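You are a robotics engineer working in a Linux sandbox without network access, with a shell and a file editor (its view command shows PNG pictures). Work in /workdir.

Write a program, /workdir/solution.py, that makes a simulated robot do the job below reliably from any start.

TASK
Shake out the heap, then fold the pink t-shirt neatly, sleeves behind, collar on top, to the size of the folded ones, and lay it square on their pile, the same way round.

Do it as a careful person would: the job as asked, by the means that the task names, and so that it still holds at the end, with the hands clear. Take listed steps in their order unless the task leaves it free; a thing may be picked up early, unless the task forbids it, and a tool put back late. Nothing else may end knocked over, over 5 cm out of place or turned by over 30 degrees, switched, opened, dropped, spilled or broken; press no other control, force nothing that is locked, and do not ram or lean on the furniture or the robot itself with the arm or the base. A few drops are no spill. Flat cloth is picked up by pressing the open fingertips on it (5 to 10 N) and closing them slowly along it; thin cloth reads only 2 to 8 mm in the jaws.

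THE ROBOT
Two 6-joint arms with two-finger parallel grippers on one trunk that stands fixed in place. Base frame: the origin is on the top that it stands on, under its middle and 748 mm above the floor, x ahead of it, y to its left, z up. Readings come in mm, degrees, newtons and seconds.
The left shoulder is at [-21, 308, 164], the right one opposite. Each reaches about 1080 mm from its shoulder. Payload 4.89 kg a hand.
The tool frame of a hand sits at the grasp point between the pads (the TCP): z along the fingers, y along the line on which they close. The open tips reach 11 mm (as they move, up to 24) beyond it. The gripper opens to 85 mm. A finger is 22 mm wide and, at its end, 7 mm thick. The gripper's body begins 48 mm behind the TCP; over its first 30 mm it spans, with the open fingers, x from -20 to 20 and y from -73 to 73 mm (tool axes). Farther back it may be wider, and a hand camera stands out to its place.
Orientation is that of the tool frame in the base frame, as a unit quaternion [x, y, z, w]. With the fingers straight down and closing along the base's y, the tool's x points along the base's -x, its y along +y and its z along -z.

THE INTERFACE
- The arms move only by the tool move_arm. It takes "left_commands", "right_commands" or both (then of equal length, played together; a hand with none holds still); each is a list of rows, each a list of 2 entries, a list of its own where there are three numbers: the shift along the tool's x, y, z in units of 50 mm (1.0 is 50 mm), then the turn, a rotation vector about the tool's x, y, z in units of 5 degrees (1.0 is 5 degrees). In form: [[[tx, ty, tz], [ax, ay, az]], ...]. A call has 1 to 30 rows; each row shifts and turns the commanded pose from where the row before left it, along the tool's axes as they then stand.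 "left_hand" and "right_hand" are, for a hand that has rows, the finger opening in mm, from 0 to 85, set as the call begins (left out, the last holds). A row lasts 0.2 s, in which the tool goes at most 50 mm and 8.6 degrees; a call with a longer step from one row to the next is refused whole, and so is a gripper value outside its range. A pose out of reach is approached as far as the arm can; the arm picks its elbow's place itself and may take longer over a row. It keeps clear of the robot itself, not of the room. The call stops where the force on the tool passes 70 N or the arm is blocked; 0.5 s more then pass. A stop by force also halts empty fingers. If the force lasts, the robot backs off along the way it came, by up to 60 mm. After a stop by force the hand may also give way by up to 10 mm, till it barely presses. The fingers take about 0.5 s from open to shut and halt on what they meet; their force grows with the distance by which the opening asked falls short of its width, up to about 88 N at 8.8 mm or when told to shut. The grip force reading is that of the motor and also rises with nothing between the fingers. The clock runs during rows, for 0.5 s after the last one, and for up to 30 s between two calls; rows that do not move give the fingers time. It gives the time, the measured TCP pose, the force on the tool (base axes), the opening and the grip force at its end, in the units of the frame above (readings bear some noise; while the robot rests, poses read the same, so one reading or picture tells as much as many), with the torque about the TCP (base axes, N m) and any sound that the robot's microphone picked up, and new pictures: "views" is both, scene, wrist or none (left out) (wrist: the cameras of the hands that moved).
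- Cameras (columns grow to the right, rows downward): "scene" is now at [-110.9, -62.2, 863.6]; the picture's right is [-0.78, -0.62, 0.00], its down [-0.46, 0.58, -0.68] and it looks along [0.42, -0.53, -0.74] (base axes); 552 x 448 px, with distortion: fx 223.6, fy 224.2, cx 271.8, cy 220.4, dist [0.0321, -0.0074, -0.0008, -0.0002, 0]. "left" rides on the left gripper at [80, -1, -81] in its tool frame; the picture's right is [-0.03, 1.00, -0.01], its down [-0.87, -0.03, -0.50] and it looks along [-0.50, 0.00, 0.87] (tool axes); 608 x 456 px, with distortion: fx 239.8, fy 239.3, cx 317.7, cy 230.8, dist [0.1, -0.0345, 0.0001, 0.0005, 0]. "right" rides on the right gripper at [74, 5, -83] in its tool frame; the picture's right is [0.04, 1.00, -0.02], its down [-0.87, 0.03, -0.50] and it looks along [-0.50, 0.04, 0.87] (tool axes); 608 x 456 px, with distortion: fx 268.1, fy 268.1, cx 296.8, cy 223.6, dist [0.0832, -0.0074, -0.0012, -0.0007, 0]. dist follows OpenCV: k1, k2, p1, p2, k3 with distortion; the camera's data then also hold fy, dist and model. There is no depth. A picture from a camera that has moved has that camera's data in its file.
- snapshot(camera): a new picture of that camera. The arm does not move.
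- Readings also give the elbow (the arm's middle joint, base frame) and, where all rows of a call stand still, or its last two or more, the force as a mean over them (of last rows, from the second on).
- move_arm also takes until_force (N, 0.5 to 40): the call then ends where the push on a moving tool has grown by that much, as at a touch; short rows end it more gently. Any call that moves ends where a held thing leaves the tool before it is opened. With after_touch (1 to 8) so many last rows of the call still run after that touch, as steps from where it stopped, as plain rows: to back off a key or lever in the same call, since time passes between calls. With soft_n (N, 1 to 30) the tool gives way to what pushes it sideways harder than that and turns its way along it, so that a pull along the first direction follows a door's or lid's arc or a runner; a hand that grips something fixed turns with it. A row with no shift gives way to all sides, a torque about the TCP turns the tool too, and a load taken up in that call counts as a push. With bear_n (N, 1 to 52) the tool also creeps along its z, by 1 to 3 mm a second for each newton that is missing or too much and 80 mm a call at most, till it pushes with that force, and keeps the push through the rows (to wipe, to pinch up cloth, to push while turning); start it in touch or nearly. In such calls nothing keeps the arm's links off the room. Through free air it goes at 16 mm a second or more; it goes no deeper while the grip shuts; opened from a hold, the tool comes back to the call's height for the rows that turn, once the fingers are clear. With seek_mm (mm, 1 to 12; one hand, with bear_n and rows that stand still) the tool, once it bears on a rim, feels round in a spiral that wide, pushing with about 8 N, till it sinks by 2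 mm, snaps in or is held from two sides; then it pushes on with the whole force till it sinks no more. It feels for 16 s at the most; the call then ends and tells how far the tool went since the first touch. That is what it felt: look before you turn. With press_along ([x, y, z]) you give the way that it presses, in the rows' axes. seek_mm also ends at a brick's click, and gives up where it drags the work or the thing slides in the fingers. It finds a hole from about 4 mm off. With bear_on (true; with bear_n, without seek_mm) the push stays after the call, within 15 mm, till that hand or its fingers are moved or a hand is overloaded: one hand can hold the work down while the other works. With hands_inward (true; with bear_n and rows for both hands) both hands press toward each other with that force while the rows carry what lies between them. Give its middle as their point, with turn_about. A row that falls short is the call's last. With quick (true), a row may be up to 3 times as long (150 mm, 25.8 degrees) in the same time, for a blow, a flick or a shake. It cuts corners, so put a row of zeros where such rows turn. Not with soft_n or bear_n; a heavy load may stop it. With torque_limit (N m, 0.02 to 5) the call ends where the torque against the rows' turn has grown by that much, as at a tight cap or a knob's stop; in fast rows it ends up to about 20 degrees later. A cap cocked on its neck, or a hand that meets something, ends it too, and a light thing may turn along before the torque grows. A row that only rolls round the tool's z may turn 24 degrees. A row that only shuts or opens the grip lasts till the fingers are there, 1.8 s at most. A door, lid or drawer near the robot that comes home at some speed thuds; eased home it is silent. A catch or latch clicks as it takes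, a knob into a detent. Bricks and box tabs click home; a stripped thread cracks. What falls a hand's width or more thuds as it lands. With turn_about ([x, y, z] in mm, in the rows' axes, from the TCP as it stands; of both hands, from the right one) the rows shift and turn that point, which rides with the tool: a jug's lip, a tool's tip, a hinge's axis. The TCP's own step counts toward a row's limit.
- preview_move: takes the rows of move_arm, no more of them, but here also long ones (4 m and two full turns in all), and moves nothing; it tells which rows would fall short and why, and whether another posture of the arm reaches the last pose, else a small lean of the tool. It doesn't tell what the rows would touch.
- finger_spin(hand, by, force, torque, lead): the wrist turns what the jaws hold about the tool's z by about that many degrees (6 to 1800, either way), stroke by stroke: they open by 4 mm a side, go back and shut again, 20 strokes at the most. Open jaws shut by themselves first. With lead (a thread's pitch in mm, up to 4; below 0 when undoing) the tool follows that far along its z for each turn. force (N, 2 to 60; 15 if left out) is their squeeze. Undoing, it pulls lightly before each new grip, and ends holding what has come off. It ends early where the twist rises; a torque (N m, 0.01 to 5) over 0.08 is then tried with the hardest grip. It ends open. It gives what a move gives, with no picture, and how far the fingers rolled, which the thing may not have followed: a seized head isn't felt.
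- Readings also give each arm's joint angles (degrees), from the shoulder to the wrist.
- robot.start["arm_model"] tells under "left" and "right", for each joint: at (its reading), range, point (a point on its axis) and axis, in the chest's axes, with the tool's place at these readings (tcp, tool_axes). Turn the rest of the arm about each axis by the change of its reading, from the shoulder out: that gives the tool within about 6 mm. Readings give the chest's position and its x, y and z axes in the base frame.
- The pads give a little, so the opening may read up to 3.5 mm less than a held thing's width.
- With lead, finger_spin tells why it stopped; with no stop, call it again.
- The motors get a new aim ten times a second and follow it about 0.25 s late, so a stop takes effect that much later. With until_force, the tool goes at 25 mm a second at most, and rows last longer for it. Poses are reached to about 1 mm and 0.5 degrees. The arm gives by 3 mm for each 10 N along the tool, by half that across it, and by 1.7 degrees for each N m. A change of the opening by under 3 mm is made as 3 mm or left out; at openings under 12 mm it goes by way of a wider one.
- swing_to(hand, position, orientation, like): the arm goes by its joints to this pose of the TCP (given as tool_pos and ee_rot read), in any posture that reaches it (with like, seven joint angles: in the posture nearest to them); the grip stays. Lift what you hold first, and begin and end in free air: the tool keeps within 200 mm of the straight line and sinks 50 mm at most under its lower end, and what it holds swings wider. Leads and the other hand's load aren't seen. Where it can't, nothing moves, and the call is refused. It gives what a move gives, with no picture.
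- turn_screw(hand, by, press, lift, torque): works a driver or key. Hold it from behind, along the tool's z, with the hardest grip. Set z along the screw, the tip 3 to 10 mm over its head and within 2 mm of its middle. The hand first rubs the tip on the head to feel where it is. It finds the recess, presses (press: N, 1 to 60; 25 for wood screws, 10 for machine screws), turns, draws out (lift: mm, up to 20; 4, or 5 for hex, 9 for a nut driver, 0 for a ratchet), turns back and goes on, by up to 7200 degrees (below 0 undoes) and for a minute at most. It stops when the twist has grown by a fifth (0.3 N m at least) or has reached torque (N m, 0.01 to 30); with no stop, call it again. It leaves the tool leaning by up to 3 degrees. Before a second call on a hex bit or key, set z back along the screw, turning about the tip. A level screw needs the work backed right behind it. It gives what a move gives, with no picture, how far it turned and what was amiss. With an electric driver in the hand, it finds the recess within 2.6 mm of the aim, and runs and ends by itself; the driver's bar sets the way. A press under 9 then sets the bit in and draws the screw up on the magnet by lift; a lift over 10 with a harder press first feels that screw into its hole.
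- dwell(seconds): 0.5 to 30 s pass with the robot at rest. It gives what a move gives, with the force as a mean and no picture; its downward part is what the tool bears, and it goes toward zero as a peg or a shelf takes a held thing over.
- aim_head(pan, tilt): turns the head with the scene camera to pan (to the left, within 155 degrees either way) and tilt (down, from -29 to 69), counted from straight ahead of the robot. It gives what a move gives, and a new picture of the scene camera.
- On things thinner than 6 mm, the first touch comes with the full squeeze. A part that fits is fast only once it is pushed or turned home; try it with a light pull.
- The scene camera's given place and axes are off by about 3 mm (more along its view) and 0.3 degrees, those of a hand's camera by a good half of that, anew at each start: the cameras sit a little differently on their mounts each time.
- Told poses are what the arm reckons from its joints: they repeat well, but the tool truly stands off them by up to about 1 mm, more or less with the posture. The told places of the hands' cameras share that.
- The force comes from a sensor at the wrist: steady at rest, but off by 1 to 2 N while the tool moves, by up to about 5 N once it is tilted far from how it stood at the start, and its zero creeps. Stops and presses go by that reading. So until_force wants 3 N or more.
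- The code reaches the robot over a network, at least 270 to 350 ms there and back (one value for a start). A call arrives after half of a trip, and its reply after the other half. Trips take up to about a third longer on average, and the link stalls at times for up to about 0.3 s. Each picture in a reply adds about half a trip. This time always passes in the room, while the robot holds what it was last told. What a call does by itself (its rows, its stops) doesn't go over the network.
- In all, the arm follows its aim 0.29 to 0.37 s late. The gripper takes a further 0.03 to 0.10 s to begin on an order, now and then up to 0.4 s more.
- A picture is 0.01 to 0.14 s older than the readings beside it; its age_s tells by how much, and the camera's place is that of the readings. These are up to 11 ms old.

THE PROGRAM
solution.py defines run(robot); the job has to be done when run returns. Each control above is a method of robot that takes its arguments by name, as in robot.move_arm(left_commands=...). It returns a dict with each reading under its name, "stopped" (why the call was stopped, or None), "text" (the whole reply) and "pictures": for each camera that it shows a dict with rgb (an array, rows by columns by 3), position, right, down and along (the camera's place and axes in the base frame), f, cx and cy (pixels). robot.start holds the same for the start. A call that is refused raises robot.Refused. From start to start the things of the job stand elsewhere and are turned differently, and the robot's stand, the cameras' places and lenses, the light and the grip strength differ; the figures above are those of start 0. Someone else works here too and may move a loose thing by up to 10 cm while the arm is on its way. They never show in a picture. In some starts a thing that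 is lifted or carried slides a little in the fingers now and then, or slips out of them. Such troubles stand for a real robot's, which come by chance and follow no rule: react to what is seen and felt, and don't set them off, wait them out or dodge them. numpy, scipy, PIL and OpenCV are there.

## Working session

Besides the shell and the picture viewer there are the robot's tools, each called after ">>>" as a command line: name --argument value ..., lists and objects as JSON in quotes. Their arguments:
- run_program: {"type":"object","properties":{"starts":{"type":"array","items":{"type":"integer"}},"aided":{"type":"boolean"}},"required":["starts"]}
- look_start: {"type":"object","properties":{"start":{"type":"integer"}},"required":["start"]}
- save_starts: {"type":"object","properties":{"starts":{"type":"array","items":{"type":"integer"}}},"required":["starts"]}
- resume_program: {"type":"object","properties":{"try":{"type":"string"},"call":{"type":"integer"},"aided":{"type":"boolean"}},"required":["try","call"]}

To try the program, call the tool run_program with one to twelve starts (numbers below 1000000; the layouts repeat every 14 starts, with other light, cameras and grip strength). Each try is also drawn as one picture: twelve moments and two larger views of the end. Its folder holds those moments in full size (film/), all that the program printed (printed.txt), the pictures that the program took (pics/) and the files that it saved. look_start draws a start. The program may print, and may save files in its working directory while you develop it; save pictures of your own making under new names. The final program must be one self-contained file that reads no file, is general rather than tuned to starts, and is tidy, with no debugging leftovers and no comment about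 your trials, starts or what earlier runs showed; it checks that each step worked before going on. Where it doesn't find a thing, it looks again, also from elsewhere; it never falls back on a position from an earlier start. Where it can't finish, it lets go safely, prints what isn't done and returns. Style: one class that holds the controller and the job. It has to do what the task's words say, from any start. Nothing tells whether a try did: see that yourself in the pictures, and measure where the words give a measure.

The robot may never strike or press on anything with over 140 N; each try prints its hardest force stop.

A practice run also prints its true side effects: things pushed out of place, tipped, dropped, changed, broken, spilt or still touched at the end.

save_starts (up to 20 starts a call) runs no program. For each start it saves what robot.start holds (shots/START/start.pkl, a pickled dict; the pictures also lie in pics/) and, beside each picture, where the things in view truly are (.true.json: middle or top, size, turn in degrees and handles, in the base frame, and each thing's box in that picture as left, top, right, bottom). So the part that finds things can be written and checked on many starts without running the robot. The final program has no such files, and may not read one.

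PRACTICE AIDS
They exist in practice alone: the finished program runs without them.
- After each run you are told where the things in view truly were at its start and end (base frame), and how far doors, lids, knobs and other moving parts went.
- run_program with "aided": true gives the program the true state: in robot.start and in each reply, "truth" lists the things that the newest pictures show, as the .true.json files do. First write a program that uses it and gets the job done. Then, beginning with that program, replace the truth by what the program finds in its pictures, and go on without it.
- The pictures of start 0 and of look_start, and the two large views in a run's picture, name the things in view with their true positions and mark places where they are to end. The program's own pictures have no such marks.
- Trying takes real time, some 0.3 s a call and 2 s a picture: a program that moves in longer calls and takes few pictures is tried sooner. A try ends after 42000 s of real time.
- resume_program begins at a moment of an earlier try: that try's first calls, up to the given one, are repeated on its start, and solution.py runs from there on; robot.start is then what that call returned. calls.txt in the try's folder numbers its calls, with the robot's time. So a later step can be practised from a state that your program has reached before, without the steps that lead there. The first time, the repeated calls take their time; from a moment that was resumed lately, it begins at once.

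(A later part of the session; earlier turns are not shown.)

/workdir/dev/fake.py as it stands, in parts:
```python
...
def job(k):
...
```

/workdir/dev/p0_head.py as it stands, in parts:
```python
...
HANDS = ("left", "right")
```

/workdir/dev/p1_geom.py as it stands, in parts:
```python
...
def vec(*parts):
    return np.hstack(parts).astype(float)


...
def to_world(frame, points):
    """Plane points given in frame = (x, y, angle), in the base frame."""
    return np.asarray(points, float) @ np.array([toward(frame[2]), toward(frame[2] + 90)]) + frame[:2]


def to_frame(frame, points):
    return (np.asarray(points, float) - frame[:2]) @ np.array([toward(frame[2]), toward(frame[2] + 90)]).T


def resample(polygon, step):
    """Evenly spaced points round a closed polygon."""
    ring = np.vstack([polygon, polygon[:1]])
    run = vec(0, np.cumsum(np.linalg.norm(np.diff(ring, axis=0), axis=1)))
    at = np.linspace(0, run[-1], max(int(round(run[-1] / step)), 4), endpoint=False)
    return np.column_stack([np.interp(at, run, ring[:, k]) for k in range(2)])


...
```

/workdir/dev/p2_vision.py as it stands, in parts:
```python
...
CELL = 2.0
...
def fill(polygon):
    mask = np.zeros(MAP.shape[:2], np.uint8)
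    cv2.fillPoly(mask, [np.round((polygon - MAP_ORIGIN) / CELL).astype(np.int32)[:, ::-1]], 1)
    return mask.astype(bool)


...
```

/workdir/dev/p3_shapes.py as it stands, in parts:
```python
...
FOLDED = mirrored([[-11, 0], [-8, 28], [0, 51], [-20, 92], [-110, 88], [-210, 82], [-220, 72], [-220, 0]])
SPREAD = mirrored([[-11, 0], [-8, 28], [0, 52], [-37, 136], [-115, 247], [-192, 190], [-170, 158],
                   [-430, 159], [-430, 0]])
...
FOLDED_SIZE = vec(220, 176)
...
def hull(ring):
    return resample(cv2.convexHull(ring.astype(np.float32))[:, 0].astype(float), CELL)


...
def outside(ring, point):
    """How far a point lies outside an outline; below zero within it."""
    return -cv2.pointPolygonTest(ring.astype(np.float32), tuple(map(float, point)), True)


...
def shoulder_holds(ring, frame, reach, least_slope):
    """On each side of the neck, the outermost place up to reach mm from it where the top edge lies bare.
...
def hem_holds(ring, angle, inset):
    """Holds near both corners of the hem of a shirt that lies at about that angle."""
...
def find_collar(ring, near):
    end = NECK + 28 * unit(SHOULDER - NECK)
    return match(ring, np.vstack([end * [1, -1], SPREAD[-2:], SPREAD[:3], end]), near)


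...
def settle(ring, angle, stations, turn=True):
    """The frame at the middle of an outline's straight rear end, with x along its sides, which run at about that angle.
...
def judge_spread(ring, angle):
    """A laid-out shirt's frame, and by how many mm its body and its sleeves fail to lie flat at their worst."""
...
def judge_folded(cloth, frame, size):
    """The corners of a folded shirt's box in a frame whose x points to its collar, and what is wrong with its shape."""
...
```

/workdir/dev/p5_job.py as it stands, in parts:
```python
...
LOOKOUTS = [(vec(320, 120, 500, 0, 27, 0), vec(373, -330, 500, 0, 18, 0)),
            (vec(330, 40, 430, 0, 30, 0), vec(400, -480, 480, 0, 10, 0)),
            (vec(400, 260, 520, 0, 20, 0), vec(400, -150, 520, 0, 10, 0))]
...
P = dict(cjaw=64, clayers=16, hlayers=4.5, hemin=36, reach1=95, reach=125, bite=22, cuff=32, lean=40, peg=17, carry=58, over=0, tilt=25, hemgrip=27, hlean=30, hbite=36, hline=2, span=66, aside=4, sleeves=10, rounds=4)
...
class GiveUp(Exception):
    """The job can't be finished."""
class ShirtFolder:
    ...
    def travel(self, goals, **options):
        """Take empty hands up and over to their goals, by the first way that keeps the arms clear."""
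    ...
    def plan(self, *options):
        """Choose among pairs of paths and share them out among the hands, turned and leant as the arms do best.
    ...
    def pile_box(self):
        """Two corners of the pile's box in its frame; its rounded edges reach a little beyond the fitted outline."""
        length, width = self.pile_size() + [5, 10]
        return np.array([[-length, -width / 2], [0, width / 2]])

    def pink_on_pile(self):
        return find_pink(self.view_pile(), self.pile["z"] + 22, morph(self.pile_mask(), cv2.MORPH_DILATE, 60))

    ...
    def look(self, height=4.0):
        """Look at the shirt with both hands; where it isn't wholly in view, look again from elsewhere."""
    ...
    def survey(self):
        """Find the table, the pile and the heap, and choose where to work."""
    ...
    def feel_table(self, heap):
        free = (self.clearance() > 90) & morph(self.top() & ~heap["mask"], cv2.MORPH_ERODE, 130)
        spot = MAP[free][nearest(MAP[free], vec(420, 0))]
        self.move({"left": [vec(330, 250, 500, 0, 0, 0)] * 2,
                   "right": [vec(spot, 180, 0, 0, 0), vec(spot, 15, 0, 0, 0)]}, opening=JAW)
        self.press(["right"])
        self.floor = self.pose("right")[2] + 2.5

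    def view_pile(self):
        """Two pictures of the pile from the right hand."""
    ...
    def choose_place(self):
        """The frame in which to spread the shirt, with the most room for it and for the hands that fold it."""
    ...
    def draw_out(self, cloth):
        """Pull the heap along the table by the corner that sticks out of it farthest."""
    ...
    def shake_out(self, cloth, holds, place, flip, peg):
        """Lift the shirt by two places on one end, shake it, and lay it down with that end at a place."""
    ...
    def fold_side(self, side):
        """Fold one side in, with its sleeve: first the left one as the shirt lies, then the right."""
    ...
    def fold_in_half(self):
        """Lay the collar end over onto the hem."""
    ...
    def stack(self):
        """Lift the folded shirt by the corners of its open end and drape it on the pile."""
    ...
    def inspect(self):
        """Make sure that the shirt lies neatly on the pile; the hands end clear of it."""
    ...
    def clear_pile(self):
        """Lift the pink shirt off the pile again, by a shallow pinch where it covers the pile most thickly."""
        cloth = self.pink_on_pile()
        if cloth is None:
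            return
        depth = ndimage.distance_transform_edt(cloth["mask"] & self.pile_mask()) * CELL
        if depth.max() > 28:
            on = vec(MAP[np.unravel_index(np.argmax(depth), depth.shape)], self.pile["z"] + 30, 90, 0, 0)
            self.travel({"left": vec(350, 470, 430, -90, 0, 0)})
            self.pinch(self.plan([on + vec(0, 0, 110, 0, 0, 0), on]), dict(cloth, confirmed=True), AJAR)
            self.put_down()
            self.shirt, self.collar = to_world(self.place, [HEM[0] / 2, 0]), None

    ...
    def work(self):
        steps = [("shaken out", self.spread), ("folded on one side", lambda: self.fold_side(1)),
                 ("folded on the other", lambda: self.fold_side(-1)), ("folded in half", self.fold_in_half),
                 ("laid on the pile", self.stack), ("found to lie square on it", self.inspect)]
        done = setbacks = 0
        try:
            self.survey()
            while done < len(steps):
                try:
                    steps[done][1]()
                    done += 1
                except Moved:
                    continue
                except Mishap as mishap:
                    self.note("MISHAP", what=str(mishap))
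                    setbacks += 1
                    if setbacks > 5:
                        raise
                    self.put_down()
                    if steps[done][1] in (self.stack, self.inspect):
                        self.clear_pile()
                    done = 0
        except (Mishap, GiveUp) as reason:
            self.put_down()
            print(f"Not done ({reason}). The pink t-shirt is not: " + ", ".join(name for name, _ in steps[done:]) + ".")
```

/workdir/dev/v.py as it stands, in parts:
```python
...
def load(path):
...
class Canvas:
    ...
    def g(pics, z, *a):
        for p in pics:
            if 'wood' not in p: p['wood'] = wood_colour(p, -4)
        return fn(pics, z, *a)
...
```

```bash
cd /workdir/dev && for f in lib.py v.py fake.py dry.py dryall.sh sm.py fin.py fv.py lk.py tb.py; do echo "== $f"; cat $f; done; ls /workdir; ls /workdir/runs | tail -5
```

```text
== lib.py
import time, pickle, json
import numpy as np
import cv2
from scipy.spatial.transform import Rotation as Rot, Slerp
np.set_printoptions(precision=1, suppress=True, linewidth=160)
_print = print
def say(*a):
    with open("log.txt", "a") as f:
        _print(*a, file=f)
def say_truth(r):
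    for t in r.get("truth", []) or []:
        if "pink" in t["name"]:
            f = lambda v: np.round(v).astype(int).tolist()
            say("      T c", f(t["centre"]), "own", f(t.get("own_corners", [])), "neck", f(t.get("neck", [])), "open", t.get("lies_open"), "top", t["top_z"], {k: v for k, v in t.items() if k not in ("name", "centre", "own_corners", "neck", "lies_open", "top_z", "box", "corners")})
HANDS = ("left", "right")
DOWN = np.diag([-1.0, 1.0, -1.0])

def rot(axis, deg):
    return Rot.from_euler(axis, deg, degrees=True).as_matrix()

def down(yaw=0.0, pitch=0.0, roll=0.0):
    """pitch > 0 swings the fingertips toward the camera's side."""
    return rot("z", yaw) @ rot("y", pitch) @ rot("x", roll) @ DOWN

def V(*a):
    return np.array(a, float)

def ik(h, p, R):
    s = 1.0 if h == "right" else -1.0
    z = R[:, 2]
    w = p - 242 * z - V(60, -420 * s, 164)
    d = np.hypot(w[0], w[1])
    if d < 135: return None
    phi = np.arctan2(w[1], w[0]) - s * np.arcsin(134 / d)
    out, n = V(np.cos(phi), np.sin(phi), 0), V(-np.sin(phi), np.cos(phi), 0)
    a = np.cross(z, n); a /= np.linalg.norm(a)
    r, hh = (w - 100 * a) @ out, w[2] - 100 * a[2]
    c = (r * r + hh * hh - 425 ** 2 - 392 ** 2) / (2 * 425 * 392)
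    if abs(c) > 1: return None
    e = np.arccos(c)
    j2 = np.arctan2(r, hh) - np.arctan2(392 * np.sin(e), 425 + 392 * c)
    j7 = s * np.arctan2(np.cross(-a, R[:, 0]) @ z, -a @ R[:, 0])
    return np.degrees([s * phi, j2, e, j2 + e + np.arctan2(a[2], a @ out), np.arccos(s * z @ n), j7])

class Cam:
    def __init__(s, pic):
        s.rgb = np.asarray(pic["rgb"])
        s.p = np.array(pic["position"], float)
        s.R = np.array([pic["right"], pic["down"], pic["along"]], float)
        s.K = np.array([[pic["f"], 0, pic["cx"]], [0, pic.get("fy", pic["f"]), pic["cy"]], [0, 0, 1.0]])
        s.dist = np.array(pic.get("dist", np.zeros(5)), float)
    def project(s, P):
        q = (np.asarray(P, float) - s.p) @ s.R.T
        z = np.maximum(q[..., 2], 1e-6)
        x, y = q[..., 0] / z, q[..., 1] / z
        r2 = x * x + y * y
        bad = r2 > 3.2
        k1, k2, p1, p2, k3 = s.dist
        g = 1 + r2 * (k1 + r2 * (k2 + r2 * k3))
        u = s.K[0, 0] * (x * g + 2 * p1 * x * y + p2 * (r2 + 2 * x * x)) + s.K[0, 2]
        v = s.K[1, 1] * (y * g + p1 * (r2 + 2 * y * y) + 2 * p2 * x * y) + s.K[1, 2]
        return np.stack([np.where(bad, -1e4, u), np.where(bad, -1e4, v)], -1)
    def rays(s, uv):
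        uv = np.asarray(uv, float)
        n = cv2.undistortPointsIter(uv.reshape(-1, 1, 2), s.K, s.dist, None, None, (3, 30, 1e-6)).reshape(-1, 2)
        d = np.c_[n, np.ones(len(n))] @ s.R
        return (d / np.linalg.norm(d, axis=1)[:, None]).reshape(uv.shape[:-1] + (3,))
    def on_plane(s, uv, z):
        d = s.rays(uv)
        return s.p + d * ((z - s.p[2]) / d[..., 2:3])

class Base:
    def __init__(s, robot):
        s.robot = robot
        s.last = robot.start
        s.t0 = time.time()
        s.n = 0
    def pose(s, h):
        return np.array(s.last[h + "_tool_pos"], float), Rot.from_quat(s.last[h + "_ee_rot"]).as_matrix()
    def log(s, tag=""):
        r = s.last
        say(f"[{s.n} t={r['time_s']:.1f} real={time.time()-s.t0:.0f}] {tag} stop={r.get('stopped')}")
        for h in HANDS:
            say("    ", h, r[h + "_tool_pos"], "F", r[h + "_contact_force"], "gap", r[h + "_finger_gap"], r[h + "_finger_force"], "j", r[h + "_joint angles"])
        say_truth(r)
    def call(s, name, tag="", **kw):
        s.last = getattr(s.robot, name)(**kw)
        s.n += 1
        s.log(name + " " + tag)
        return s.last
    def snap(s, cam, tag=""):
        r = s.robot.snapshot(camera=cam)
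        s.n += 1
        say(f"[{s.n}] snap {cam} {tag}")
        say_truth(r)
        return Cam(r["pictures"][cam])
    def play(s, tracks, grip=None, tag="", **kw):
        """tracks: hand -> list of (p, R), one a row."""
        n = len(next(iter(tracks.values())))
        at = {h: s.pose(h) for h in tracks}
        views = kw.pop("views", None)
        for i in range(0, n, 30):
            args = dict(kw)
            for h, tr in tracks.items():
                rows = []
                for p, R in tr[i:i + 30]:
                    p0, R0 = at[h]
                    rows.append([(R0.T @ (p - p0) / 50).tolist(), (Rot.from_matrix(R0.T @ R).as_rotvec(degrees=True) / 5).tolist()])
                    at[h] = (p, R)
                args[h + "_commands"] = rows
                if grip and h in grip:
                    args[h + "_hand"] = grip[h]
            if views and i + 30 >= n:
                args["views"] = views
            r = s.call("move_arm", tag, **args)
            if r["stopped"]:
                break
        return s.last
    def go(s, *legs, step=45.0, turn=8.0, hold=0, **kw):
        """legs: dicts hand -> (p, R) (either may be None), optionally 'step'."""
        hands = [h for h in HANDS if any(h in l for l in legs)]
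        at = {h: s.pose(h) for h in hands}
        tracks = {h: [] for h in hands}
        for leg in legs:
            to = {}
            n = leg.get("rows", 1)
            for h in hands:
                p, R = leg.get(h, (None, None))
                to[h] = (at[h][0] if p is None else np.asarray(p, float), at[h][1] if R is None else R)
                ang = np.degrees(Rot.from_matrix(at[h][1].T @ to[h][1]).magnitude())
                n = max(n, int(np.ceil(max(np.linalg.norm(to[h][0] - at[h][0]) / leg.get("step", step), ang / turn))))
            for h in hands:
                rv = Rot.from_matrix(at[h][1].T @ to[h][1]).as_rotvec()
                for k in range(1, n + 1):
                    tracks[h].append((at[h][0] + (to[h][0] - at[h][0]) * k / n, at[h][1] @ Rot.from_rotvec(rv * k / n).as_matrix()))
            at = to
        for h in hands:
            tracks[h] += [at[h]] * hold
        return s.play(tracks, **kw)
    def grip(s, rows=1, **g):
        kw = {k: g.pop(k) for k in list(g) if k not in HANDS}
        return s.play({h: [s.pose(h)] * rows for h in g}, grip=g, tag="grip", **kw)
== v.py
"""offline helpers on top of the solution's parts"""
import json, glob, time, pickle, sys, os
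from PIL import Image
for _f in sorted(glob.glob('/workdir/dev/p[0-9]_*.py')):
    exec(compile(open(_f).read(), _f, 'exec'))
np.set_printoptions(precision=1, suppress=True, linewidth=170)
def load(path):
    path = path.replace('.png', '')
    if not path.startswith('/'): path = '/workdir/runs/' + path
    rd = lambda f: {k: (np.array(v) if isinstance(v, list) else v) for k, v in json.load(open(f)).items()}
    d = rd(path + '.json'); d['rgb'] = np.array(Image.open(path + '.png').convert('RGB'))
    h = path.split('_')[-1]
    d0 = rd(os.path.dirname(path) + f'/000_{h}.json')
    C = lambda q: np.array([q['right'], q['down'], q['along']]).T
    d['axes'] = C(d) @ C(d0).T @ np.diag([-1., 1, -1])
    d['tcp'] = d['position'] - d['axes'] @ vec(77, 0, -82)
    d['tool'] = d['tcp'], d['axes']
    return d
_project = project
def project(p, q):
    if 'tool' not in p: p['tool'] = p['tcp'], p['axes']
    return _project(p, q)
def rgbmap(p, z):
    u, v, s = project(p, np.dstack([MAP, np.full(MAP.shape[:2], z)]))
    im = cv2.remap(p['rgb'], u, v, cv2.INTER_CUBIC); im[~s] //= 2
    return im
class Canvas:
    def __init__(s, p, z, x=(-150, 800), y=(-750, 750), mm=2.0, grid=100):
        s.x, s.y, s.mm = x, y, mm
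        X, Y = np.meshgrid(np.arange(*x, mm), np.arange(*y, mm), indexing='ij')
        s.im = None
        for q in (p if isinstance(p, list) else [p]):
            u, v, sh = project(q, np.stack([X, Y, np.full_like(X, z)], -1))
            im = cv2.remap(q['rgb'], u, v, cv2.INTER_CUBIC)
            d = np.hypot(X - q['position'][0], Y - q['position'][1]) + 1e4 * ~sh
            im[~sh] //= 2
            if s.im is None: s.im, best = im, d
            else: s.im[d < best] = im[d < best]; best = np.minimum(d, best)
        for a in range(-1000, 1000, grid):
            cv2.putText(s.im, str(a), (0, s.px((a, 0))[1] + 3), 0, .33, (255, 255, 255)); cv2.putText(s.im, '|' + str(a), (s.px((0, a))[0], 10), 0, .33, (255, 255, 255))
    def px(s, p): return int(round((p[1] - s.y[0]) / s.mm)), int(round((p[0] - s.x[0]) / s.mm))
    def line(s, pts, col=(0, 255, 0), closed=True):
        cv2.polylines(s.im, [np.array([s.px(p) for p in pts])], closed, col, 1, cv2.LINE_AA); return s
    def dot(s, p, col=(0, 255, 255), t='', r=3):
        cv2.circle(s.im, s.px(p), r, col, -1)
        if t: cv2.putText(s.im, t, s.px(p), 0, .4, (255, 255, 255))
        return s
    def text(s, t, row=0):
        for c, w in (((0, 0, 0), 3), ((255, 255, 255), 1)): cv2.putText(s.im, t, (30, 26 + 14 * row), 0, .42, c, w)
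        return s
def mont(ims, cols=3, out='/workdir/tmp/a.png'):
    ims = [i.im if isinstance(i, Canvas) else i for i in ims]
    h = max(i.shape[0] for i in ims); w = max(i.shape[1] for i in ims); cols = min(cols, len(ims))
    W = np.zeros((h * ((len(ims) + cols - 1) // cols), w * cols, 3), np.uint8)
    for k, i in enumerate(ims):
        if i.ndim == 2: i = np.dstack([i] * 3)
        W[k // cols * h:k // cols * h + i.shape[0], k % cols * w:k % cols * w + i.shape[1]] = i
    Image.fromarray(W).save(out)
def note(run, name):
    return pickle.load(open(sorted(glob.glob(f'/workdir/runs/{run}/n*{name}*.pkl'))[0], 'rb'))
def truths(run):
    import re
    out = {}; n = 0
    for l in open(f'/workdir/runs/{run}/log.txt'):
        m = re.match(r'\[(\d+) t=', l)
        if m: n = int(m.group(1))
        m = re.match(r'\s+T c (\[.*?\]) own (\[.*\]) neck (\[.*?\]) open', l)
        if m: out[n] = [np.array(eval(g)) for g in m.groups()]
    return out

def _wood(fn):
    def g(pics, z, *a):
        for p in pics:
            if 'wood' not in p: p['wood'] = wood_colour(p, -4)
        return fn(pics, z, *a)
    return g
find_pink, find_table = _wood(find_pink), _wood(find_table)
== fake.py
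"""A kinematic stand-in for the robot, to catch crashes and bad rows offline."""
from v import *
class Fake:
    class Refused(Exception): pass
    def __init__(s, k=1):
        s.start = pickle.load(open(f'/workdir/shots/{k}/start.pkl', 'rb')); s.r = dict(s.start); s.t = 0; s.job = None
    def move_arm(s, **o):
        r = dict(s.r)
        hs = [h for h in HANDS if h + '_commands' in o]
        st = {h: [np.array(r[h + '_tool_pos'], float), Rotation.from_quat(r[h + '_ee_rot'])] for h in HANDS}
        worst = 0; g = 1e9
        for i in range(len(o[hs[0] + '_commands'])):
            sp = []
            for h in HANDS:
                if h in hs:
                    t, a = o[h + '_commands'][i]; q = 3 if o.get('quick') else 1
                    assert np.linalg.norm(t) <= q and np.linalg.norm(a) * 5 <= 8.6 * q, (t, a)
                    st[h][0] = st[h][0] + st[h][1].apply(np.array(t) * 50); st[h][1] = st[h][1] * Rotation.from_rotvec(np.array(a) * 5, degrees=True)
                r[h + '_tool_pos'] = st[h][0].tolist(); r[h + '_ee_rot'] = st[h][1].as_quat().tolist()
                s.job.reading = r; p = s.job.pose(h); sh = arm_shape(h, p)
                if sh is not None: r[h + '_joint angles'] = np.insert(sh[0], 2, 0).tolist()
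                w, b = s.job.strain(h, p); sp.append(b)
                if w > worst: worst, at = w, (h, p, sh and sh[0])
            g = min(g, gap(*sp))
        for h in hs:
            if h + '_hand' in o: r[h + '_finger_gap'] = max(o[h + '_hand'], 3)
        for h in hs: r[h + '_contact_force'] = [0, 0, o.get('bear_n', 0)]
        if worst > 1 or g < 28: print('   WARN', sys._getframe(3).f_code.co_name, sys._getframe(4).f_code.co_name, round(worst), round(g), at if worst else '')
        r['stopped'] = None; s.r = r
        return r
def job(k):
    class J(ShirtFolder):
        def note(s, tag, **kw):
            if tag == 'plan': 
                print('   plan', sys._getframe(2).f_code.co_name, round(kw['cost']))
                if os.environ.get('V') and kw['paths']: print(np.hstack(list(kw['paths'].values())).round().astype(int))
            elif tag == 'place': print('   place', kw)
    f = Fake(k); j = J(f); f.job = j
    c = f'/workdir/tmp/layout{k}.pkl'
    if os.path.exists(c):
        j.table, j.pile, heap = pickle.load(open(c, 'rb')); return j, heap
    d = f'/workdir/runs/004_start{k}' if 0 < k < 13 else f'/workdir/runs/008_start{k}'
    Pp = [load(sorted(glob.glob(f'{d}/pics/00[12]_{h}.png'))[0]) for h in HANDS]
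    j.table = find_table(Pp, -4); j.pile = find_pile(Pp[:1], 24, j.top(), vec(1, 1))
    heap = j.pink_in(Pp); pickle.dump((j.table, j.pile, heap), open(c, 'wb'))
    return j, heap
== dry.py
from fake import *
def cl(frame, poly):
    ring = resample(to_world(frame, poly), CELL); return dict(outline=ring, middle=ring.mean(0), whole=True, area=1e5, print=0, mask=fill(ring), confirmed=True)
box = lambda a, b, c, d: np.array([[a, c], [b, c], [b, d], [a, d]], float)
P.update(eval(os.environ.get('PP', '{}')))
for k in map(int, sys.argv[1:]):
    t0 = time.time()
    j, heap = job(k); heap['confirmed'] = True; now = [heap]
    j.pink_in = lambda *a: now.pop(0) if len(now) > 1 else now[0]
    j.pictures = lambda: []; j.still_there = lambda c: True; j.measure_pile = lambda: j.view_pile() == []
    j.place = f = j.choose_place(); print('start', k, j.pile['frame'], f); j.shirt = heap['middle']
    try:
        if not os.environ.get('END'):
            j.travel(dict(zip(HANDS, LOOKOUTS[0])))
            j.feel_table(heap); j.floor = -4; j.view_pile()
            j.look(); j.draw_out(heap); m = j.shirt; j.look()
            fr = vec(m + [-110, 100], 150); now[0] = cl(f, SPREAD)
            j.shake_out(heap, [(to_world(fr, p), 150, vec(*p)) for p in ((-35, 130), (-18, -92))], f, True, 17); j.look()
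            j.shake_out(heap, [(to_world(f, p), f[2] + t, vec(*p)) for p, t in (((-56, 163), 30), ((-56, -163), -10))], f, bool(os.environ.get('FLIP')), 17); j.look()
            j.shake_out(heap, hem_holds(now[0]['outline'], f[2], 36), vec(to_world(f, [-430, 0]), f[2] + 180), False, 22); j.look()
            now[0] = cl(f, np.minimum(SPREAD, [999, 88]) + [0, 13]); j.fold_side(1)
            now[0] = cl(f, box(-430, -7, -83, 93)); j.fold_side(-1)
        else:
            j.collar = f; now[0] = cl(f, box(-430, -7, -83, 93)); j.shirt = now[0]['middle']; j.look()
        now[0] = dict(cl(f, box(-430, -215, -83, 93)), print=3000); j.fold_in_half()
        j.stack(); j.look(); j.view_pile()
    except Mishap as e: print('   MISHAP', e)
    print('  time', round(time.time() - t0))
== dryall.sh
#!/bin/bash
cd /workdir/dev; export OMP_NUM_THREADS=1; (python3 dry.py 0 1 2 3 4 5 6 > /workdir/tmp/o1 2>&1 &  python3 dry.py 7 8 9 10 11 12 13 > /workdir/tmp/o2 2>&1; wait); bash dsum.sh
== sm.py
"""sm.py glob: short summary of notes, pinches and troubles"""
import sys,glob,re
for f in sorted(glob.glob(f'/workdir/runs/{sys.argv[1]}/log.txt'),key=lambda f:(f.split('_start')[0],int(re.search(r'start(\d+)',f).group(1)))):
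    L=open(f).read().split('\n'); out=[]; inf=float('inf'); nan=float('nan')
    for i,l in enumerate(L):
        m=re.match(r'\[(\d+) t=([\d.]+)',l); n=re.match(r'NOTE (\d+) (\w+) (.*)',l)
        if m:
            if "_hand': 0" in l:
                g=[re.search(r'(left|right) .* gap ([\d.]+) ([\d.]+)',x) for x in L[i+1:i+3]]
                out.append(f"{m.group(1)}:"+','.join(x.group(2) for x in g if x))
            if 'STOP' in l: out.append(l[l.index('STOP'):][:100])
        elif n:
            d=eval(n.group(3)); t=n.group(2)
            if t=='flat': out.append(f"F{d['flaw']:.0f}/{d.get('sleeves',0):.0f}")
            elif t=='sleeve': out.append(f"S{d['misfit']:.1f}")
            elif t in('strip','packet'): out.append(f"{t}{d['length']:.0f}")
            elif t=='plan' and d['cost']>400: out.append(f"plan{d['cost']:.0f}")
            elif t not in ('plan','look','hover','pile','side'): out.append(f"[{t} {n.group(3)[:110]}]")
        elif 'TEXT' in l or re.match(r'\S*(Error|Mishap|GiveUp|Moved)',l): out.append('<'+l.strip().replace('out of reach, approached as far as the arm can','OOR').replace('<run_path>.','')[:90]+'>')
    print(f.split('/')[-2],' '.join(out))
== fin.py
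"""fin.py glob: packet before the carry and the end state in the pile's frame"""
from v import *
import re
for r in sorted(glob.glob(f'/workdir/runs/{sys.argv[1]}')):
    L=open(r+'/log.txt').read(); name=r.split('/')[-1]
    p=re.findall(r"NOTE (\d+) packet (.*)",L); s=re.findall(r"NOTE (\d+) strip (.*)",L)
    if not p: continue
    b=int(p[-1][0]); q=eval(p[-1][1]); f=np.array(q['frame'],float); T=truths(name); a=int(s[-1][0]); fs=np.array(eval(s[-1][1])['frame'],float)
    PP=re.search(r"LAYOUT \d+ (.*)",L); PP=eval(PP.group(1)) if PP else {}
    d=pickle.load(open(sorted(glob.glob(r+'/n*view.pkl'))[-1],'rb')); st=d['state']; pl=st['pile']
    c=find_pink(d['pics'],pl['z']+float(os.environ.get('DZ',22)),morph(fill(to_world(pl['frame'],FOLDED)),cv2.MORPH_DILATE,120))
    lo=to_frame(pl['frame'],c['outline']); I=lambda v:np.round(v).astype(int).tolist()
    t=[t for t in d['truth'] or [] if 'pink' in t['name']]
    out=[name[-3:],[PP.get(k) for k in ('hbite','cjaw','carry','clayers','over','tilt')],'L',round(q['length'])]
    if t:
        t=t[0]; out+=['striphem',I(to_frame(fs,T[a][1][:2,:2])[:,0]),'hem',I(to_frame(f,T[b][1][:2,:2])[:,0]-q['length']),'neck',I(to_frame(f,T[b][2][:2])-[q['length'],0]),'| END hem',I(to_frame(pl['frame'],np.array(t['own_corners'])[:2,:2])[:,0]),'neck',I(to_frame(pl['frame'],t['neck'][:2])),'top',round(t['top_z']-st['floor'])]
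    print(*out,'x',I([lo[:,0].min(),lo[:,0].max()]),'y',I([lo[:,1].min(),lo[:,1].max()]),'pile',I(pl['size']*FOLDED_SIZE))
== fv.py
"""fv.py run...: last pile view with the pile's outline"""
from v import *
ims=[]
mm=float(os.environ.get('MM',0.9))
for a in sys.argv[1:]:
  for r in sorted(glob.glob(f'/workdir/runs/{a}')):
    fs=sorted(glob.glob(r+'/n*view.pkl'))
    if not fs: continue
    d=pickle.load(open(fs[-1],'rb')); s=d['state']; p=s['pile']
    if int(os.path.basename(fs[-1])[1:4])<int(os.environ.get('MIN',20)): continue
    m=to_world(p['frame'],[-110,0])
    c=Canvas(d['pics'][int(os.environ.get('K',0))],s['floor']+float(os.environ.get('Z',50)),x=(m[0]-200*mm,m[0]+200*mm),y=(m[1]-200*mm,m[1]+200*mm),mm=mm)
    c.line(to_world(p['frame'],FOLDED*p['size']))
    for t in d['truth'] or []:
        if 'pink' in t['name']:
            for i,q in enumerate(t.get('own_corners',[])): c.dot(q,(255,255,0),str(i),2)
    c.text(r.split('/')[-1]); ims.append(c)
mont(ims,int(os.environ.get('COLS',3)))
== lk.py
"""lk.py run[:first-last]...: the looks of runs with the next pinch"""
from v import *
import re
ims=[]; mm=float(os.environ.get('MM',2.6))
for a in sys.argv[1:]:
  a,_,rng=a.partition(':'); lo,hi=map(int,(rng or '0-999').split('-'))
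  for r in sorted(glob.glob(f'/workdir/runs/{a}')):
    hov={int(os.path.basename(f)[1:4]):f for f in glob.glob(r+'/n*hover.pkl')}
    for f in sorted(glob.glob(r+'/n*look.pkl')):
        n=int(os.path.basename(f)[1:4])
        if not lo<=n<=hi: continue
        d=pickle.load(open(f,'rb')); s=d['state']; cl=d['kw']['cloth']
        m=(cl['outline'].max(0)+cl['outline'].min(0))/2 if cl else vec(400,0); w=130*mm
        c=Canvas(d['pics'],s['floor']+4,x=(m[0]-w,m[0]+w),y=(m[1]-w,m[1]+w),mm=mm,grid=200)
        if cl and not os.environ.get('NOLINE'): c.line(cl['outline'])
        for t in d['truth'] or []:
            if 'pink' in t['name']:
                for i,q in enumerate(t.get('own_corners',[])): c.dot(q,(255,255,0),str(i),2)
        for k in (n+1,n+2):
            if k in hov:
                for p in pickle.load(open(hov[k],'rb'))['kw']['paths'].values(): c.line(to_world(vec(p[1][:2],p[1][3]),[[0,-20],[0,20]]),(0,255,255))
        c.text(r.split('_start')[-1]+f':{n}'); ims.append(c)
mont(ims,int(os.environ.get('COLS',6)))
== tb.py
"""tb.py globs: table edge scores"""
from v import *
src=open('p2_vision.py').read().replace("        return angles[i], offsets[j]","        s=scores.max(0); M.append(s[abs(offsets-offsets[j])>30].max()/s[j])\n        return angles[i], offsets[j]")
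exec(src)
from v import _wood
find_table=_wood(find_table)
seen=set(); out={}
for a in sys.argv[1:]:
  for r in sorted(glob.glob(f'/workdir/runs/{a}')):
    k=int(r.split('start')[-1])
    if k in seen: continue
    seen.add(k); M=[]
    t=find_table([load(sorted(glob.glob(f'{r}/pics/00[123]_{h}.png'))[0]) for h in HANDS],-4)
    out.setdefault(k%14,[]).append(f"{k}: {t[:2]@toward(t[2]):.0f} {t[:2]@toward(t[2]-90):.0f} {t[2]:.0f} ({M[0]:.2f} {M[1]:.2f})")
for k in sorted(out): print(' | '.join(out[k]))
__pycache__
dev
pics
runs
shots
solution.py
start0
tmp
016_start27
016_start29
016_start30
016_start31
016_start33
```

```bash
cd /workdir/dev && python3 - <<'E'
s=open('p5_job.py').read()
s=s.replace("self.plan([on + vec(0, 0, 110, 0, 0, 0), on])","self.plan([[on + vec(0, 0, 110, 0, 0, 0), on]])")
open('p5_job.py','w').write(s)
E
cat > jf.py <<'E'
"""jf.py glob: judge_folded on the packet and on the pile"""
from v import *
import re
I=lambda v:np.round(v).astype(int).tolist()
def det(cloth,frame):
    local = to_frame(frame, cloth["outline"]); low, high, ring = local.min(axis=0), local.max(axis=0), hull(local)
    top = vec(high[0], (low[1] + high[1]) / 2, 0); m,c = find_collar(local, top)
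    return f"size{I(high-low)} corners{I([outside(ring, low), outside(ring, (low[0], high[1]))])} col {m:.1f} {None if c is None else I(c-top)}"
for r in sorted(glob.glob(f'/workdir/runs/{sys.argv[1]}')):
    L=open(r+'/log.txt').read(); p=re.findall(r"NOTE (\d+) packet (.*)",L)
    if not p: continue
    b=int(p[-1][0]); f=[x for x in sorted(glob.glob(r+'/n*look.pkl')) if int(os.path.basename(x)[1:4])<=b][-1]
    d=pickle.load(open(f,'rb')); cl=d['kw']['cloth']; fr=settle(hull(cl['outline']),eval(p[-1][1])['frame'][2],np.arange(30,170,10)); pl=d['state']['pile']
    a=judge_folded(cl,fr,pl['size']*FOLDED_SIZE+[0,8])[1]
    d=pickle.load(open(sorted(glob.glob(r+'/n*view.pkl'))[-1],'rb')); j=ShirtFolder.__new__(ShirtFolder); j.__dict__.update(d['state']); j.view_pile=lambda:d['pics']
    c=j.pink_on_pile(); g=j.pile_box()
    print(r[-8:],det(cl,fr),a,end=' | ')
    if c is None: print('none'); continue
    box,fault=judge_folded(c,j.pile['frame'],g[1]-g[0]); print(det(c,j.pile['frame']),I(box-g),fault)
E
python3 jf.py '016*'; python3 jf.py '014*'
```

```text
_start20 size[219, 191] corners[10, 11] col 4.8 [-6, 9, 3]  | size[226, 192] corners[36, 14] col 3.9 [-4, 3, 2] [[-10, 4], [-2, 11]] not square
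_start21 size[217, 175] corners[12, 8] col 3.5 [-4, 13, 4]  | size[217, 196] corners[23, 11] col 2.7 [-5, 7, 4] [[-2, -13], [-1, -1]] 
_start23 size[206, 178] corners[6, 6] col 4.3 [3, -15, -2]  | size[216, 190] corners[15, 12] col 2.6 [-1, -7, 2] [[0, 1], [-2, 5]] 
_start24 size[214, 181] corners[14, 13] col 2.5 [3, 2, 0]  | size[219, 191] corners[14, 10] col 2.8 [-2, 5, 5] [[5, -9], [5, -4]] 
_start25 size[217, 185] corners[12, 12] col 1.1 [-2, 9, 2]  | size[219, 197] corners[14, 16] col 3.4 [-3, 11, 3] [[1, -13], [0, -4]] 
_start26 size[207, 180] corners[14, 11] col 3.0 [2, 0, 0]  | size[217, 188] corners[13, 12] col 4.1 [-6, 2, 4] [[4, -4], [-3, -2]] 
_start27 size[203, 184] corners[12, 7] col 3.2 [5, 10, 0]  | size[224, 184] corners[12, 11] col 2.5 [-3, 1, 2] [[0, -1], [9, -1]] 
_start29 size[211, 176] corners[12, 7] col 2.2 [-2, 14, 5]  | size[224, 188] corners[18, 11] col 2.4 [-4, 4, 5] [[3, -9], [10, -5]] 
_start30 size[210, 181] corners[11, 7] col 1.7 [0, 16, 3]  | size[216, 184] corners[8, 9] col 1.8 [-4, 3, 2] [[9, 1], [7, -1]] 
_start31 size[214, 188] corners[14, 9] col 5.2 [-6, -2, 3]  | size[227, 198] corners[13, 8] col 6.4 [-11, 7, 6] [[1, -1], [7, 9]] 
_start33 size[211, 190] corners[13, 9] col 1.9 [1, -5, 0]  | size[218, 191] corners[11, 11] col 2.5 [-4, 0, 2] [[7, 0], [6, 4]] 
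4_start0 size[205, 185] corners[6, 10] col 2.2 [1, 7, -2]  | size[205, 199] corners[13, 14] col 2.8 [1, 8, 1] [[23, -5], [9, 8]] 
4_start1 size[224, 180] corners[13, 8] col 1.4 [1, -6, 1]  | size[244, 220] corners[47, 14] col 3.0 [0, -6, -1] [[1, -11], [27, 19]] of the wrong size and not square
4_start2 size[208, 190] corners[7, 11] col 2.3 [3, 6, 0]  | none
4_start3 size[215, 189] corners[7, 8] col 2.1 [-3, -4, -4]  | size[196, 209] corners[8, 19] col 3.2 [-1, 5, -1] [[27, -9], [0, 13]] of the wrong size
4_start4 size[213, 195] corners[13, 11] col 1.4 [0, -1, 0]  | size[214, 217] corners[30, 14] col 1.3 [-2, -5, 2] [[23, -8], [20, 20]] of the wrong size
4_start6 size[216, 192] corners[15, 11] col 2.8 [-4, 24, 8]  | size[240, 233] corners[54, 34] col 1.8 [0, 6, 0] [[-23, -35], [-2, 12]] of the wrong size and not square
4_start7 size[214, 179] corners[9, 8] col 4.1 [-3, 10, 2]  | none
4_start8 size[216, 193] corners[18, 15] col 2.6 [-1, -21, -2]  | size[190, 179] corners[8, 44] col inf None [[-4, 39], [-32, 32]] of the wrong size and not square and not showing its collar in the middle
```

```bash
cd /workdir/dev && python3 sm.py '016*' | cut -c1-330; python3 fin.py '016*' | cut -c1-250
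```

```text
016_start20 S17.9 16:2.4 S2.7 24:2.0,2.0 F14/0 34:2.0,2.0 F-0/0 [MOVED {}] 46:2.4,2.4 54:2.4,2.7 strip420 61:4.8,4.1 packet217 73:5.3,4.1
016_start21 S18.9 17:3.5 S3.2 26:2.0,2.0 F5/0 37:2.0,2.5 46:2.0,2.8 strip417 54:4.8,3.5 packet215 66:6.8,6.5
016_start22 S12.7 plan461 15:3.2 S2.8 22:2.1,2.1 STOP stopped in row 5 (right hand): the force on the tool changed by as much as was asked; the comma <TEXT stopped in row 5 (right hand): the force on the tool changed by as much as was asked;> S3.0 33:1.5,2.5 S7.2 plan25198 <Mishap: the arms can't follow the path>
016_start23 S18.7 16:3.1 S2.7 24:2.4,2.0 F8/0 35:1.7,1.7 F11/0 46:2.0,2.0 F1/0 57:1.7,1.7 F10/0 68:1.7,2.7 76:2.0,2.4 strip422 84:3.1,3.7 packet205 96:7.1,6.8
016_start24 S19.8 15:3.6 S3.4 24:2.0,1.6 F22/0 36:1.6,2.3 F2/0 48:2.0,2.3 57:2.0,2.3 strip419 65:4.9,5.6 [patted {}] packet212 96:6.8,7.6
016_start25 S16.8 16:3.6 S2.8 24:1.6,2.0 F20/0 35:2.0,2.0 F12/0 46:2.4,3.2 STOP stopped in row 7 (left hand): the force on the tool changed by as much as was asked; the comman <TEXT stopped in row 7 (left hand): the force on the tool changed by as much as was asked; > F21/0 56:2.0,1.6 F19/0 67:1.6,3.2 STOP stopped in row 7 (righ
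016_start26 S18.1 18:2.8 S2.4 26:2.8,2.0 F11/0 37:2.0,1.5 F5/0 48:2.0,2.8 56:2.0,2.5 strip421 64:4.0,3.5 packet205 77:7.5,4.8
016_start27 S18.1 16:3.1 S3.0 24:2.3,2.0 F34/0 35:2.0,2.3 F-0/0 45:2.0,2.3 53:2.3,2.7 strip420 60:3.9,5.9 packet203 72:9.0,6.6
016_start29 S18.4 15:3.7 S3.4 23:2.4,2.0 F9/0 33:2.4,2.0 F4/0 43:2.4,2.4 51:2.4,2.4 strip422 59:4.8,4.1 packet209 plan470 73:7.1,6.5
016_start30 S17.9 16:3.3 S2.8 24:2.4,2.1 F14/0 35:2.1,2.7 F4/0 45:2.4,3.3 53:2.7,2.7 strip419 61:3.9,3.9 packet209 plan408 73:8.1,10.5
016_start31 S17.8 17:3.7 S2.4 25:2.3,2.1 F7/0 36:2.1,2.1 F-1/0 [MOVED {}] 48:2.3,2.8 56:2.3,3.2 strip420 64:3.9,3.7 [patted {}] packet212 91:6.9,6.0
016_start33 S18.1 16:5.2 S3.1 25:2.3,2.0 F12/0 36:1.7,2.3 F-0/0 [MOVED {}] 49:2.3,2.9 58:2.3,2.9 strip421 66:3.2,3.5 packet210 80:8.4,6.7
t20 [36, 56, 50, 16, 15, 25] L 217 striphem [-1, 14] hem [-19, -34] neck [-11, 9] | END hem [-29, -58] neck [-13, 12] top 82 x [-228, -2] y [-89, 103] pile [213, 175]
t21 [36, 56, 50, 12, 5, 10] L 215 striphem [7, 14] hem [-25, -32] neck [-15, 2] | END hem [-25, -37] neck [-14, -3] top 73 x [-219, -1] y [-105, 92] pile [211, 174]
t23 [42, 64, 58, 18, 5, 10] L 205 striphem [1, 2] hem [-8, -10] neck [-1, -3] | END hem [-18, -16] neck [-9, -12] top 75 x [-217, -2] y [-92, 98] pile [212, 176]
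t24 [36, 56, 50, 12, -5, 25] L 212 striphem [1, 7] hem [-8, -15] neck [-7, -7] | END hem [-15, -13] neck [-7, -13] top 80 x [-214, 5] y [-102, 89] pile [214, 176]
t25 [36, 56, 50, 16, 5, 10] L 216 striphem [-1, 16] hem [-18, -39] neck [-7, 5] | END hem [-23, -38] neck [-10, -4] top 70 x [-218, 0] y [-107, 90] pile [215, 178]
t26 [42, 56, 50, 12, 5, 25] L 205 striphem [2, 7] hem [-13, -20] neck [-7, 0] | END hem [-23, -39] neck [-23, -1] top 77 x [-220, -3] y [-97, 91] pile [219, 176]
t27 [36, 56, 50, 20, -5, 25] L 203 striphem [0, 19] hem [-8, -25] neck [-1, 11] | END hem [-12, -37] neck [-7, 6] top 81 x [-215, 9] y [-92, 91] pile [210, 173]
t29 [36, 56, 50, 12, 5, 25] L 209 striphem [5, 12] hem [-14, -23] neck [-7, 4] | END hem [-21, -25] neck [-12, -3] top 75 x [-215, 10] y [-101, 87] pile [213, 174]
t30 [36, 56, 50, 16, 5, 25] L 209 striphem [-1, 10] hem [-7, -18] neck [-14, 4] | END hem [-11, -17] neck [-8, -1] top 81 x [-209, 7] y [-92, 92] pile [213, 176]
t31 [36, 56, 50, 16, 5, 25] L 212 striphem [-4, 15] hem [-15, -29] neck [-16, 2] | END hem [-33, -35] neck [-15, 3] top 74 x [-220, 7] y [-95, 103] pile [216, 178]
t33 [36, 64, 58, 15, 5, 25] L 210 striphem [4, 16] hem [-14, -30] neck [-9, 10] | END hem [-16, -29] neck [-11, 5] top 79 x [-212, 6] y [-94, 97] pile [214, 177]
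```

```bash
cd /workdir/dev && python3 - <<'E'
s=open('p5_job.py').read()
s=s.replace("""        done = setbacks = 0
        try:
            self.survey()
            while done < len(steps):
                try:
                    steps[done][1]()
                    done += 1
                except Moved:
                    continue
                except Mishap as mishap:
""","""        done = setbacks = moves = 0
        try:
            self.survey()
            while done < len(steps):
                try:
                    steps[done][1]()
                    done += 1
                except Moved:
                    moves += 1
                    if moves > 12:
                        raise GiveUp("the shirt keeps being moved") from None
                except Mishap as mishap:
""")
open('p5_job.py','w').write(s)
E
cat > dry.py <<'E'
from fake import *
import v as V
def cl(frame, poly, **kw):
    ring = resample(to_world(frame, poly), CELL); return dict(dict(outline=ring, middle=ring.mean(0), whole=True, area=1.3e5, print=0, mask=fill(ring), confirmed=True), **kw)
box = lambda a, b, c, d: np.array([[a, c], [b, c], [b, d], [a, d]], float)
P.update(eval(os.environ.get('PP', '{}')))
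for k in map(int, sys.argv[1:]):
    t0 = time.time()
    j, heap = job(k); heap['confirmed'] = True; now = [heap]
    j.pink_in = lambda *a: now[0]
    lg = j.let_go
    def let_go(p):
        lg(p)
        if len(now) > 1: now.pop(0)
    j.let_go = let_go
    j.pictures = lambda: []; j.still_there = lambda c: True; j.measure_pile = lambda: j.view_pile() == []
    j.place = f = j.choose_place(); print('start', k, j.pile['frame'], f); j.shirt = heap['middle']
    try:
        if not os.environ.get('END'):
            j.travel(dict(zip(HANDS, LOOKOUTS[0])))
            j.feel_table(heap); j.floor = -4; j.view_pile()
            j.look(); j.draw_out(heap); m = j.shirt; j.look()
            fr = vec(m + [-110, 100], 150); now[0] = cl(f, SPREAD)
            j.shake_out(heap, [(to_world(fr, p), 150, vec(*p)) for p in ((-35, 130), (-18, -92))], f, True, 17); j.look()
            print('   judge', judge_spread(now[0]['outline'], f[2])[1:])
            j.shake_out(heap, shoulder_holds(now[0]['outline'], f, P['reach'], -25), f, bool(os.environ.get('FLIP')), 17); j.look()
            j.shake_out(heap, hem_holds(now[0]['outline'], f[2], 36), vec(to_world(f, [-430, 0]), f[2] + 180), False, 22); j.look()
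            now.append(cl(f, np.minimum(SPREAD, [999, 88]) + [0, 13])); j.fold_side(1)
            now.append(cl(f, box(-430, -7, -83, 93))); j.fold_side(-1)
        else:
            j.collar = f; now[0] = cl(f, box(-430, -7, -83, 93)); j.shirt = now[0]['middle']; j.look()
        now.append(cl(vec(to_world(f, [-430, 5]), f[2] + 180), FOLDED, print=3000)); j.fold_in_half()
        j.stack(); j.pink_on_pile = lambda: (j.view_pile(), cl(j.pile['frame'], FOLDED))[1]; j.inspect(); j.clear_pile()
    except Mishap as e:
        import traceback; print('   MISHAP', e, [f.name for f in traceback.extract_tb(e.__traceback__)])
    print('  time', round(time.time() - t0))
E
cat dsum.sh; PP='dict(reach=170)' timeout 560 ./dryall.sh | cut -c1-260
```

```text
cat /workdir/tmp/o1 /workdir/tmp/o2 | sed "s/('[a-z]*',.*//; s/ plan//; s/start \([0-9]*\) \[[^]]*\]/start \1/; s/shake_out/sh/; s/WARN/W/; s/time.*//" | tr -s ' ' | tr '\n' ';' | sed 's/start/\nstart/g' | cut -c1-220

start 0 [ 330. -210. -108.]; draw_out 0; sh 83; judge (-4.645044432649954, -13.629753113572741); sh 146; sh 6; fold 11; fold 0; fold 91; stack 192; clear_pile 120; W travel pinch 0 24 ; W pinch clear_pile 0 27 ; W put_do
start 1 [ 340. -210. -105.]; draw_out 0; sh 78; judge (-4.645031269676778, -13.629750208290758); sh 134; W pinch sh 2 88 ; W carry sh 4 100 ; W carry sh 4 109 ; sh 7; fold 11; fold 0; fold 92;Traceback (most recent call 
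start 7 [ 340. -220. -105.]; draw_out 0; sh 77; judge (-4.645031269676778, -13.629750208290758); sh 216; W carry sh 5 101 ; sh 8; fold 11; fold 0; fold 94; stack 355; W carry stack 2 28 ; clear_pile 782; W travel pinch 0
start 8 [ 390. -290. -105.]; draw_out 0; sh 77; judge (-4.645031033634167, -13.629743035248254); sh 86; sh 27; fold 11; fold 0; fold 137; stack 197; clear_pile 0; ;
start 9 [ 330. -220. -108.]; draw_out 0; sh 84; judge (-4.645042328290111, -13.629753113572741); sh 234; W pinch sh 5 83 ; W carry sh 6 95 ; W carry sh 4 109 ; sh 7; fold 11; fold 0; fold 92; stack 313; clear_pile 827; W
start 10 [ 340. -240. -105.]; draw_out 0; sh 71; judge (-4.645031033634167, -13.629750208290758); sh 293; W carry sh 8 83 ; sh 12; fold 11; fold 0; fold 96; stack 184; clear_pile 75; W put_down clear_pile 0 -30 ; ;
start 11 [ 310. -250. -96.]; draw_out 20; sh 51; judge (-4.6450544107092595, -13.629753777574724); sh 734; W pinch sh 0 19 ; W carry sh 20 62 ; W let_go let_go 0 22 ; sh 22; fold 711; W travel pinch 14 208 ; W pinch fold
start 12 [ 330. -240. -102.]; draw_out 0; sh 62; judge (-4.645037342352532, -13.629746882809666); sh 108; W carry sh 0 28 ; sh 15; fold 114; W pinch fold 4 225 ; W press pinch 4 225 ; W pinch fold 4 225 ; fold 9; fold 98
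start 13 [ 310. -220. -120.]; draw_out 0; sh 102; judge (-4.645057491001958, -13.6297507486717); sh 663; W pinch sh 4 108 ; W carry sh 23 132 ; sh 3; fold 12; fold 0; fold 88; stack 212; clear_pile 563; W travel pinch 0 
```

```bash
cd /workdir/dev && tail -18 /workdir/tmp/o1 | cut -c1-200; grep -A8 "clear_pile [0-9]*$" /workdir/tmp/o2 | cut -c1-200 | head -70
```

```text
   WARN carry shake_out 4 109 ('left', array([176.8, -38.5,  19.9, -15. ,  -0. ,  -0. ]), array([ 59.3,  12.8, 125.7, 138.5,  90. ,  44.3]))
   plan shake_out 7
   plan fold 11
   plan fold 0
   plan fold 92
Traceback (most recent call last):
  File "/workdir/dev/dry.py", line 33, in <module>
    j.stack(); j.pink_on_pile = lambda: (j.view_pile(), cl(j.pile['frame'], FOLDED))[1]; j.inspect(); j.clear_pile()
    ~~~~~~~^^
  File "/workdir/dev/p5_job.py", line 528, in stack
    paths = self.plan(*joined(liftings, layings, 5))
  File "/workdir/dev/p5_job.py", line 173, in plan
    self.note("plan", cost=best_cost, paths=best)
    ~~~~~~~~~^^^^^^^^^^^^^^^^^^^^^^^^^^^^^^^^^^^^
  File "/workdir/dev/fake.py", line 35, in note
    print('   plan', sys._getframe(2).f_code.co_name, round(kw['cost']))
                                                      ~~~~~^^^^^^^^^^^^
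OverflowError: cannot convert float infinity to integer
   plan clear_pile 782
   WARN travel pinch 0 4 
   WARN pinch clear_pile 0 3 
   WARN press pinch 0 11 
   WARN pinch clear_pile 0 11 
   WARN put_down clear_pile 0 -42 
  time 15
start 8 [178.3 199.1  84.4] [ 390. -290. -105.]
   plan draw_out 0
--
   plan clear_pile 0
  time 16
start 9 [223.8 216.1   2.3] [ 330. -220. -108.]
   plan draw_out 0
   plan shake_out 84
   judge (-4.645042328290111, -13.629753113572741)
   plan shake_out 234
   WARN pinch shake_out 5 83 ('left', array([163.6, -82.6,  49. , -25.1,  -0.7,  -1.5]), array([ 63.9,  14.7, 116.7, 130.4,  91.3,  38.8]))
   WARN carry shake_out 6 95 ('left', array([167.7, -73.8,  40.5, -25.1,  -0.9,  -1.9]), array([ 63.2,  14.8, 118.2, 131.7,  91.6,  38.1]))
--
   plan clear_pile 827
   WARN travel pinch 0 0 
   WARN pinch clear_pile 0 -1 
   WARN press pinch 0 11 
   WARN pinch clear_pile 0 11 
   WARN put_down clear_pile 0 -36 
  time 14
start 10 [210.9 183.4   8.4] [ 340. -240. -105.]
   plan draw_out 0
--
   plan clear_pile 75
   WARN put_down clear_pile 0 -30 
  time 14
start 11 [121.6 196.7   4.6] [ 310. -250.  -96.]
   plan draw_out 20
   plan shake_out 51
   judge (-4.6450544107092595, -13.629753777574724)
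   plan shake_out 734
   WARN pinch shake_out 0 19 
--
   plan clear_pile 463
   WARN travel pinch 0 17 
   WARN pinch clear_pile 0 7 
   WARN press pinch 0 12 
   WARN pinch clear_pile 0 12 
   WARN put_down clear_pile 0 -105 
  time 15
start 12 [152.8 164.1  -9.9] [ 330. -240. -102.]
   plan draw_out 0
--
   plan clear_pile 337
   WARN travel pinch 0 25 
   WARN pinch clear_pile 14 40 ('right', array([ 50. , 182. ,  86.1,  90. ,   0. , -21. ]), array([ 75.8,  15.8, 118.7, 154.8,  85. , -13.3]))
   WARN press pinch 10 62 ('right', array([ 50., 182.,  54.,  90.,  -0., -21.]), array([ 75.8,  19.4, 120.2, 160. ,  85. , -13.3]))
   WARN pinch clear_pile 10 62 ('right', array([ 50., 182.,  54.,  90.,  -0., -21.]), array([ 75.8,  19.4, 120.2, 160. ,  85. , -13.3]))
   WARN put_down clear_pile 12 -85 ('right', array([ 50. , 182. ,  83.4,  90. ,  -0. , -19.4]), array([ 76. ,  16.2, 117.5, 152.6,  85.4, -13.2]))
  time 13
start 13 [281.  267.3  33.2] [ 310. -220. -120.]
   plan draw_out 0
--
   plan clear_pile 563
   WARN travel pinch 0 7 
   WARN pinch clear_pile 0 8 
   WARN put_down clear_pile 0 6 
  time 16
```

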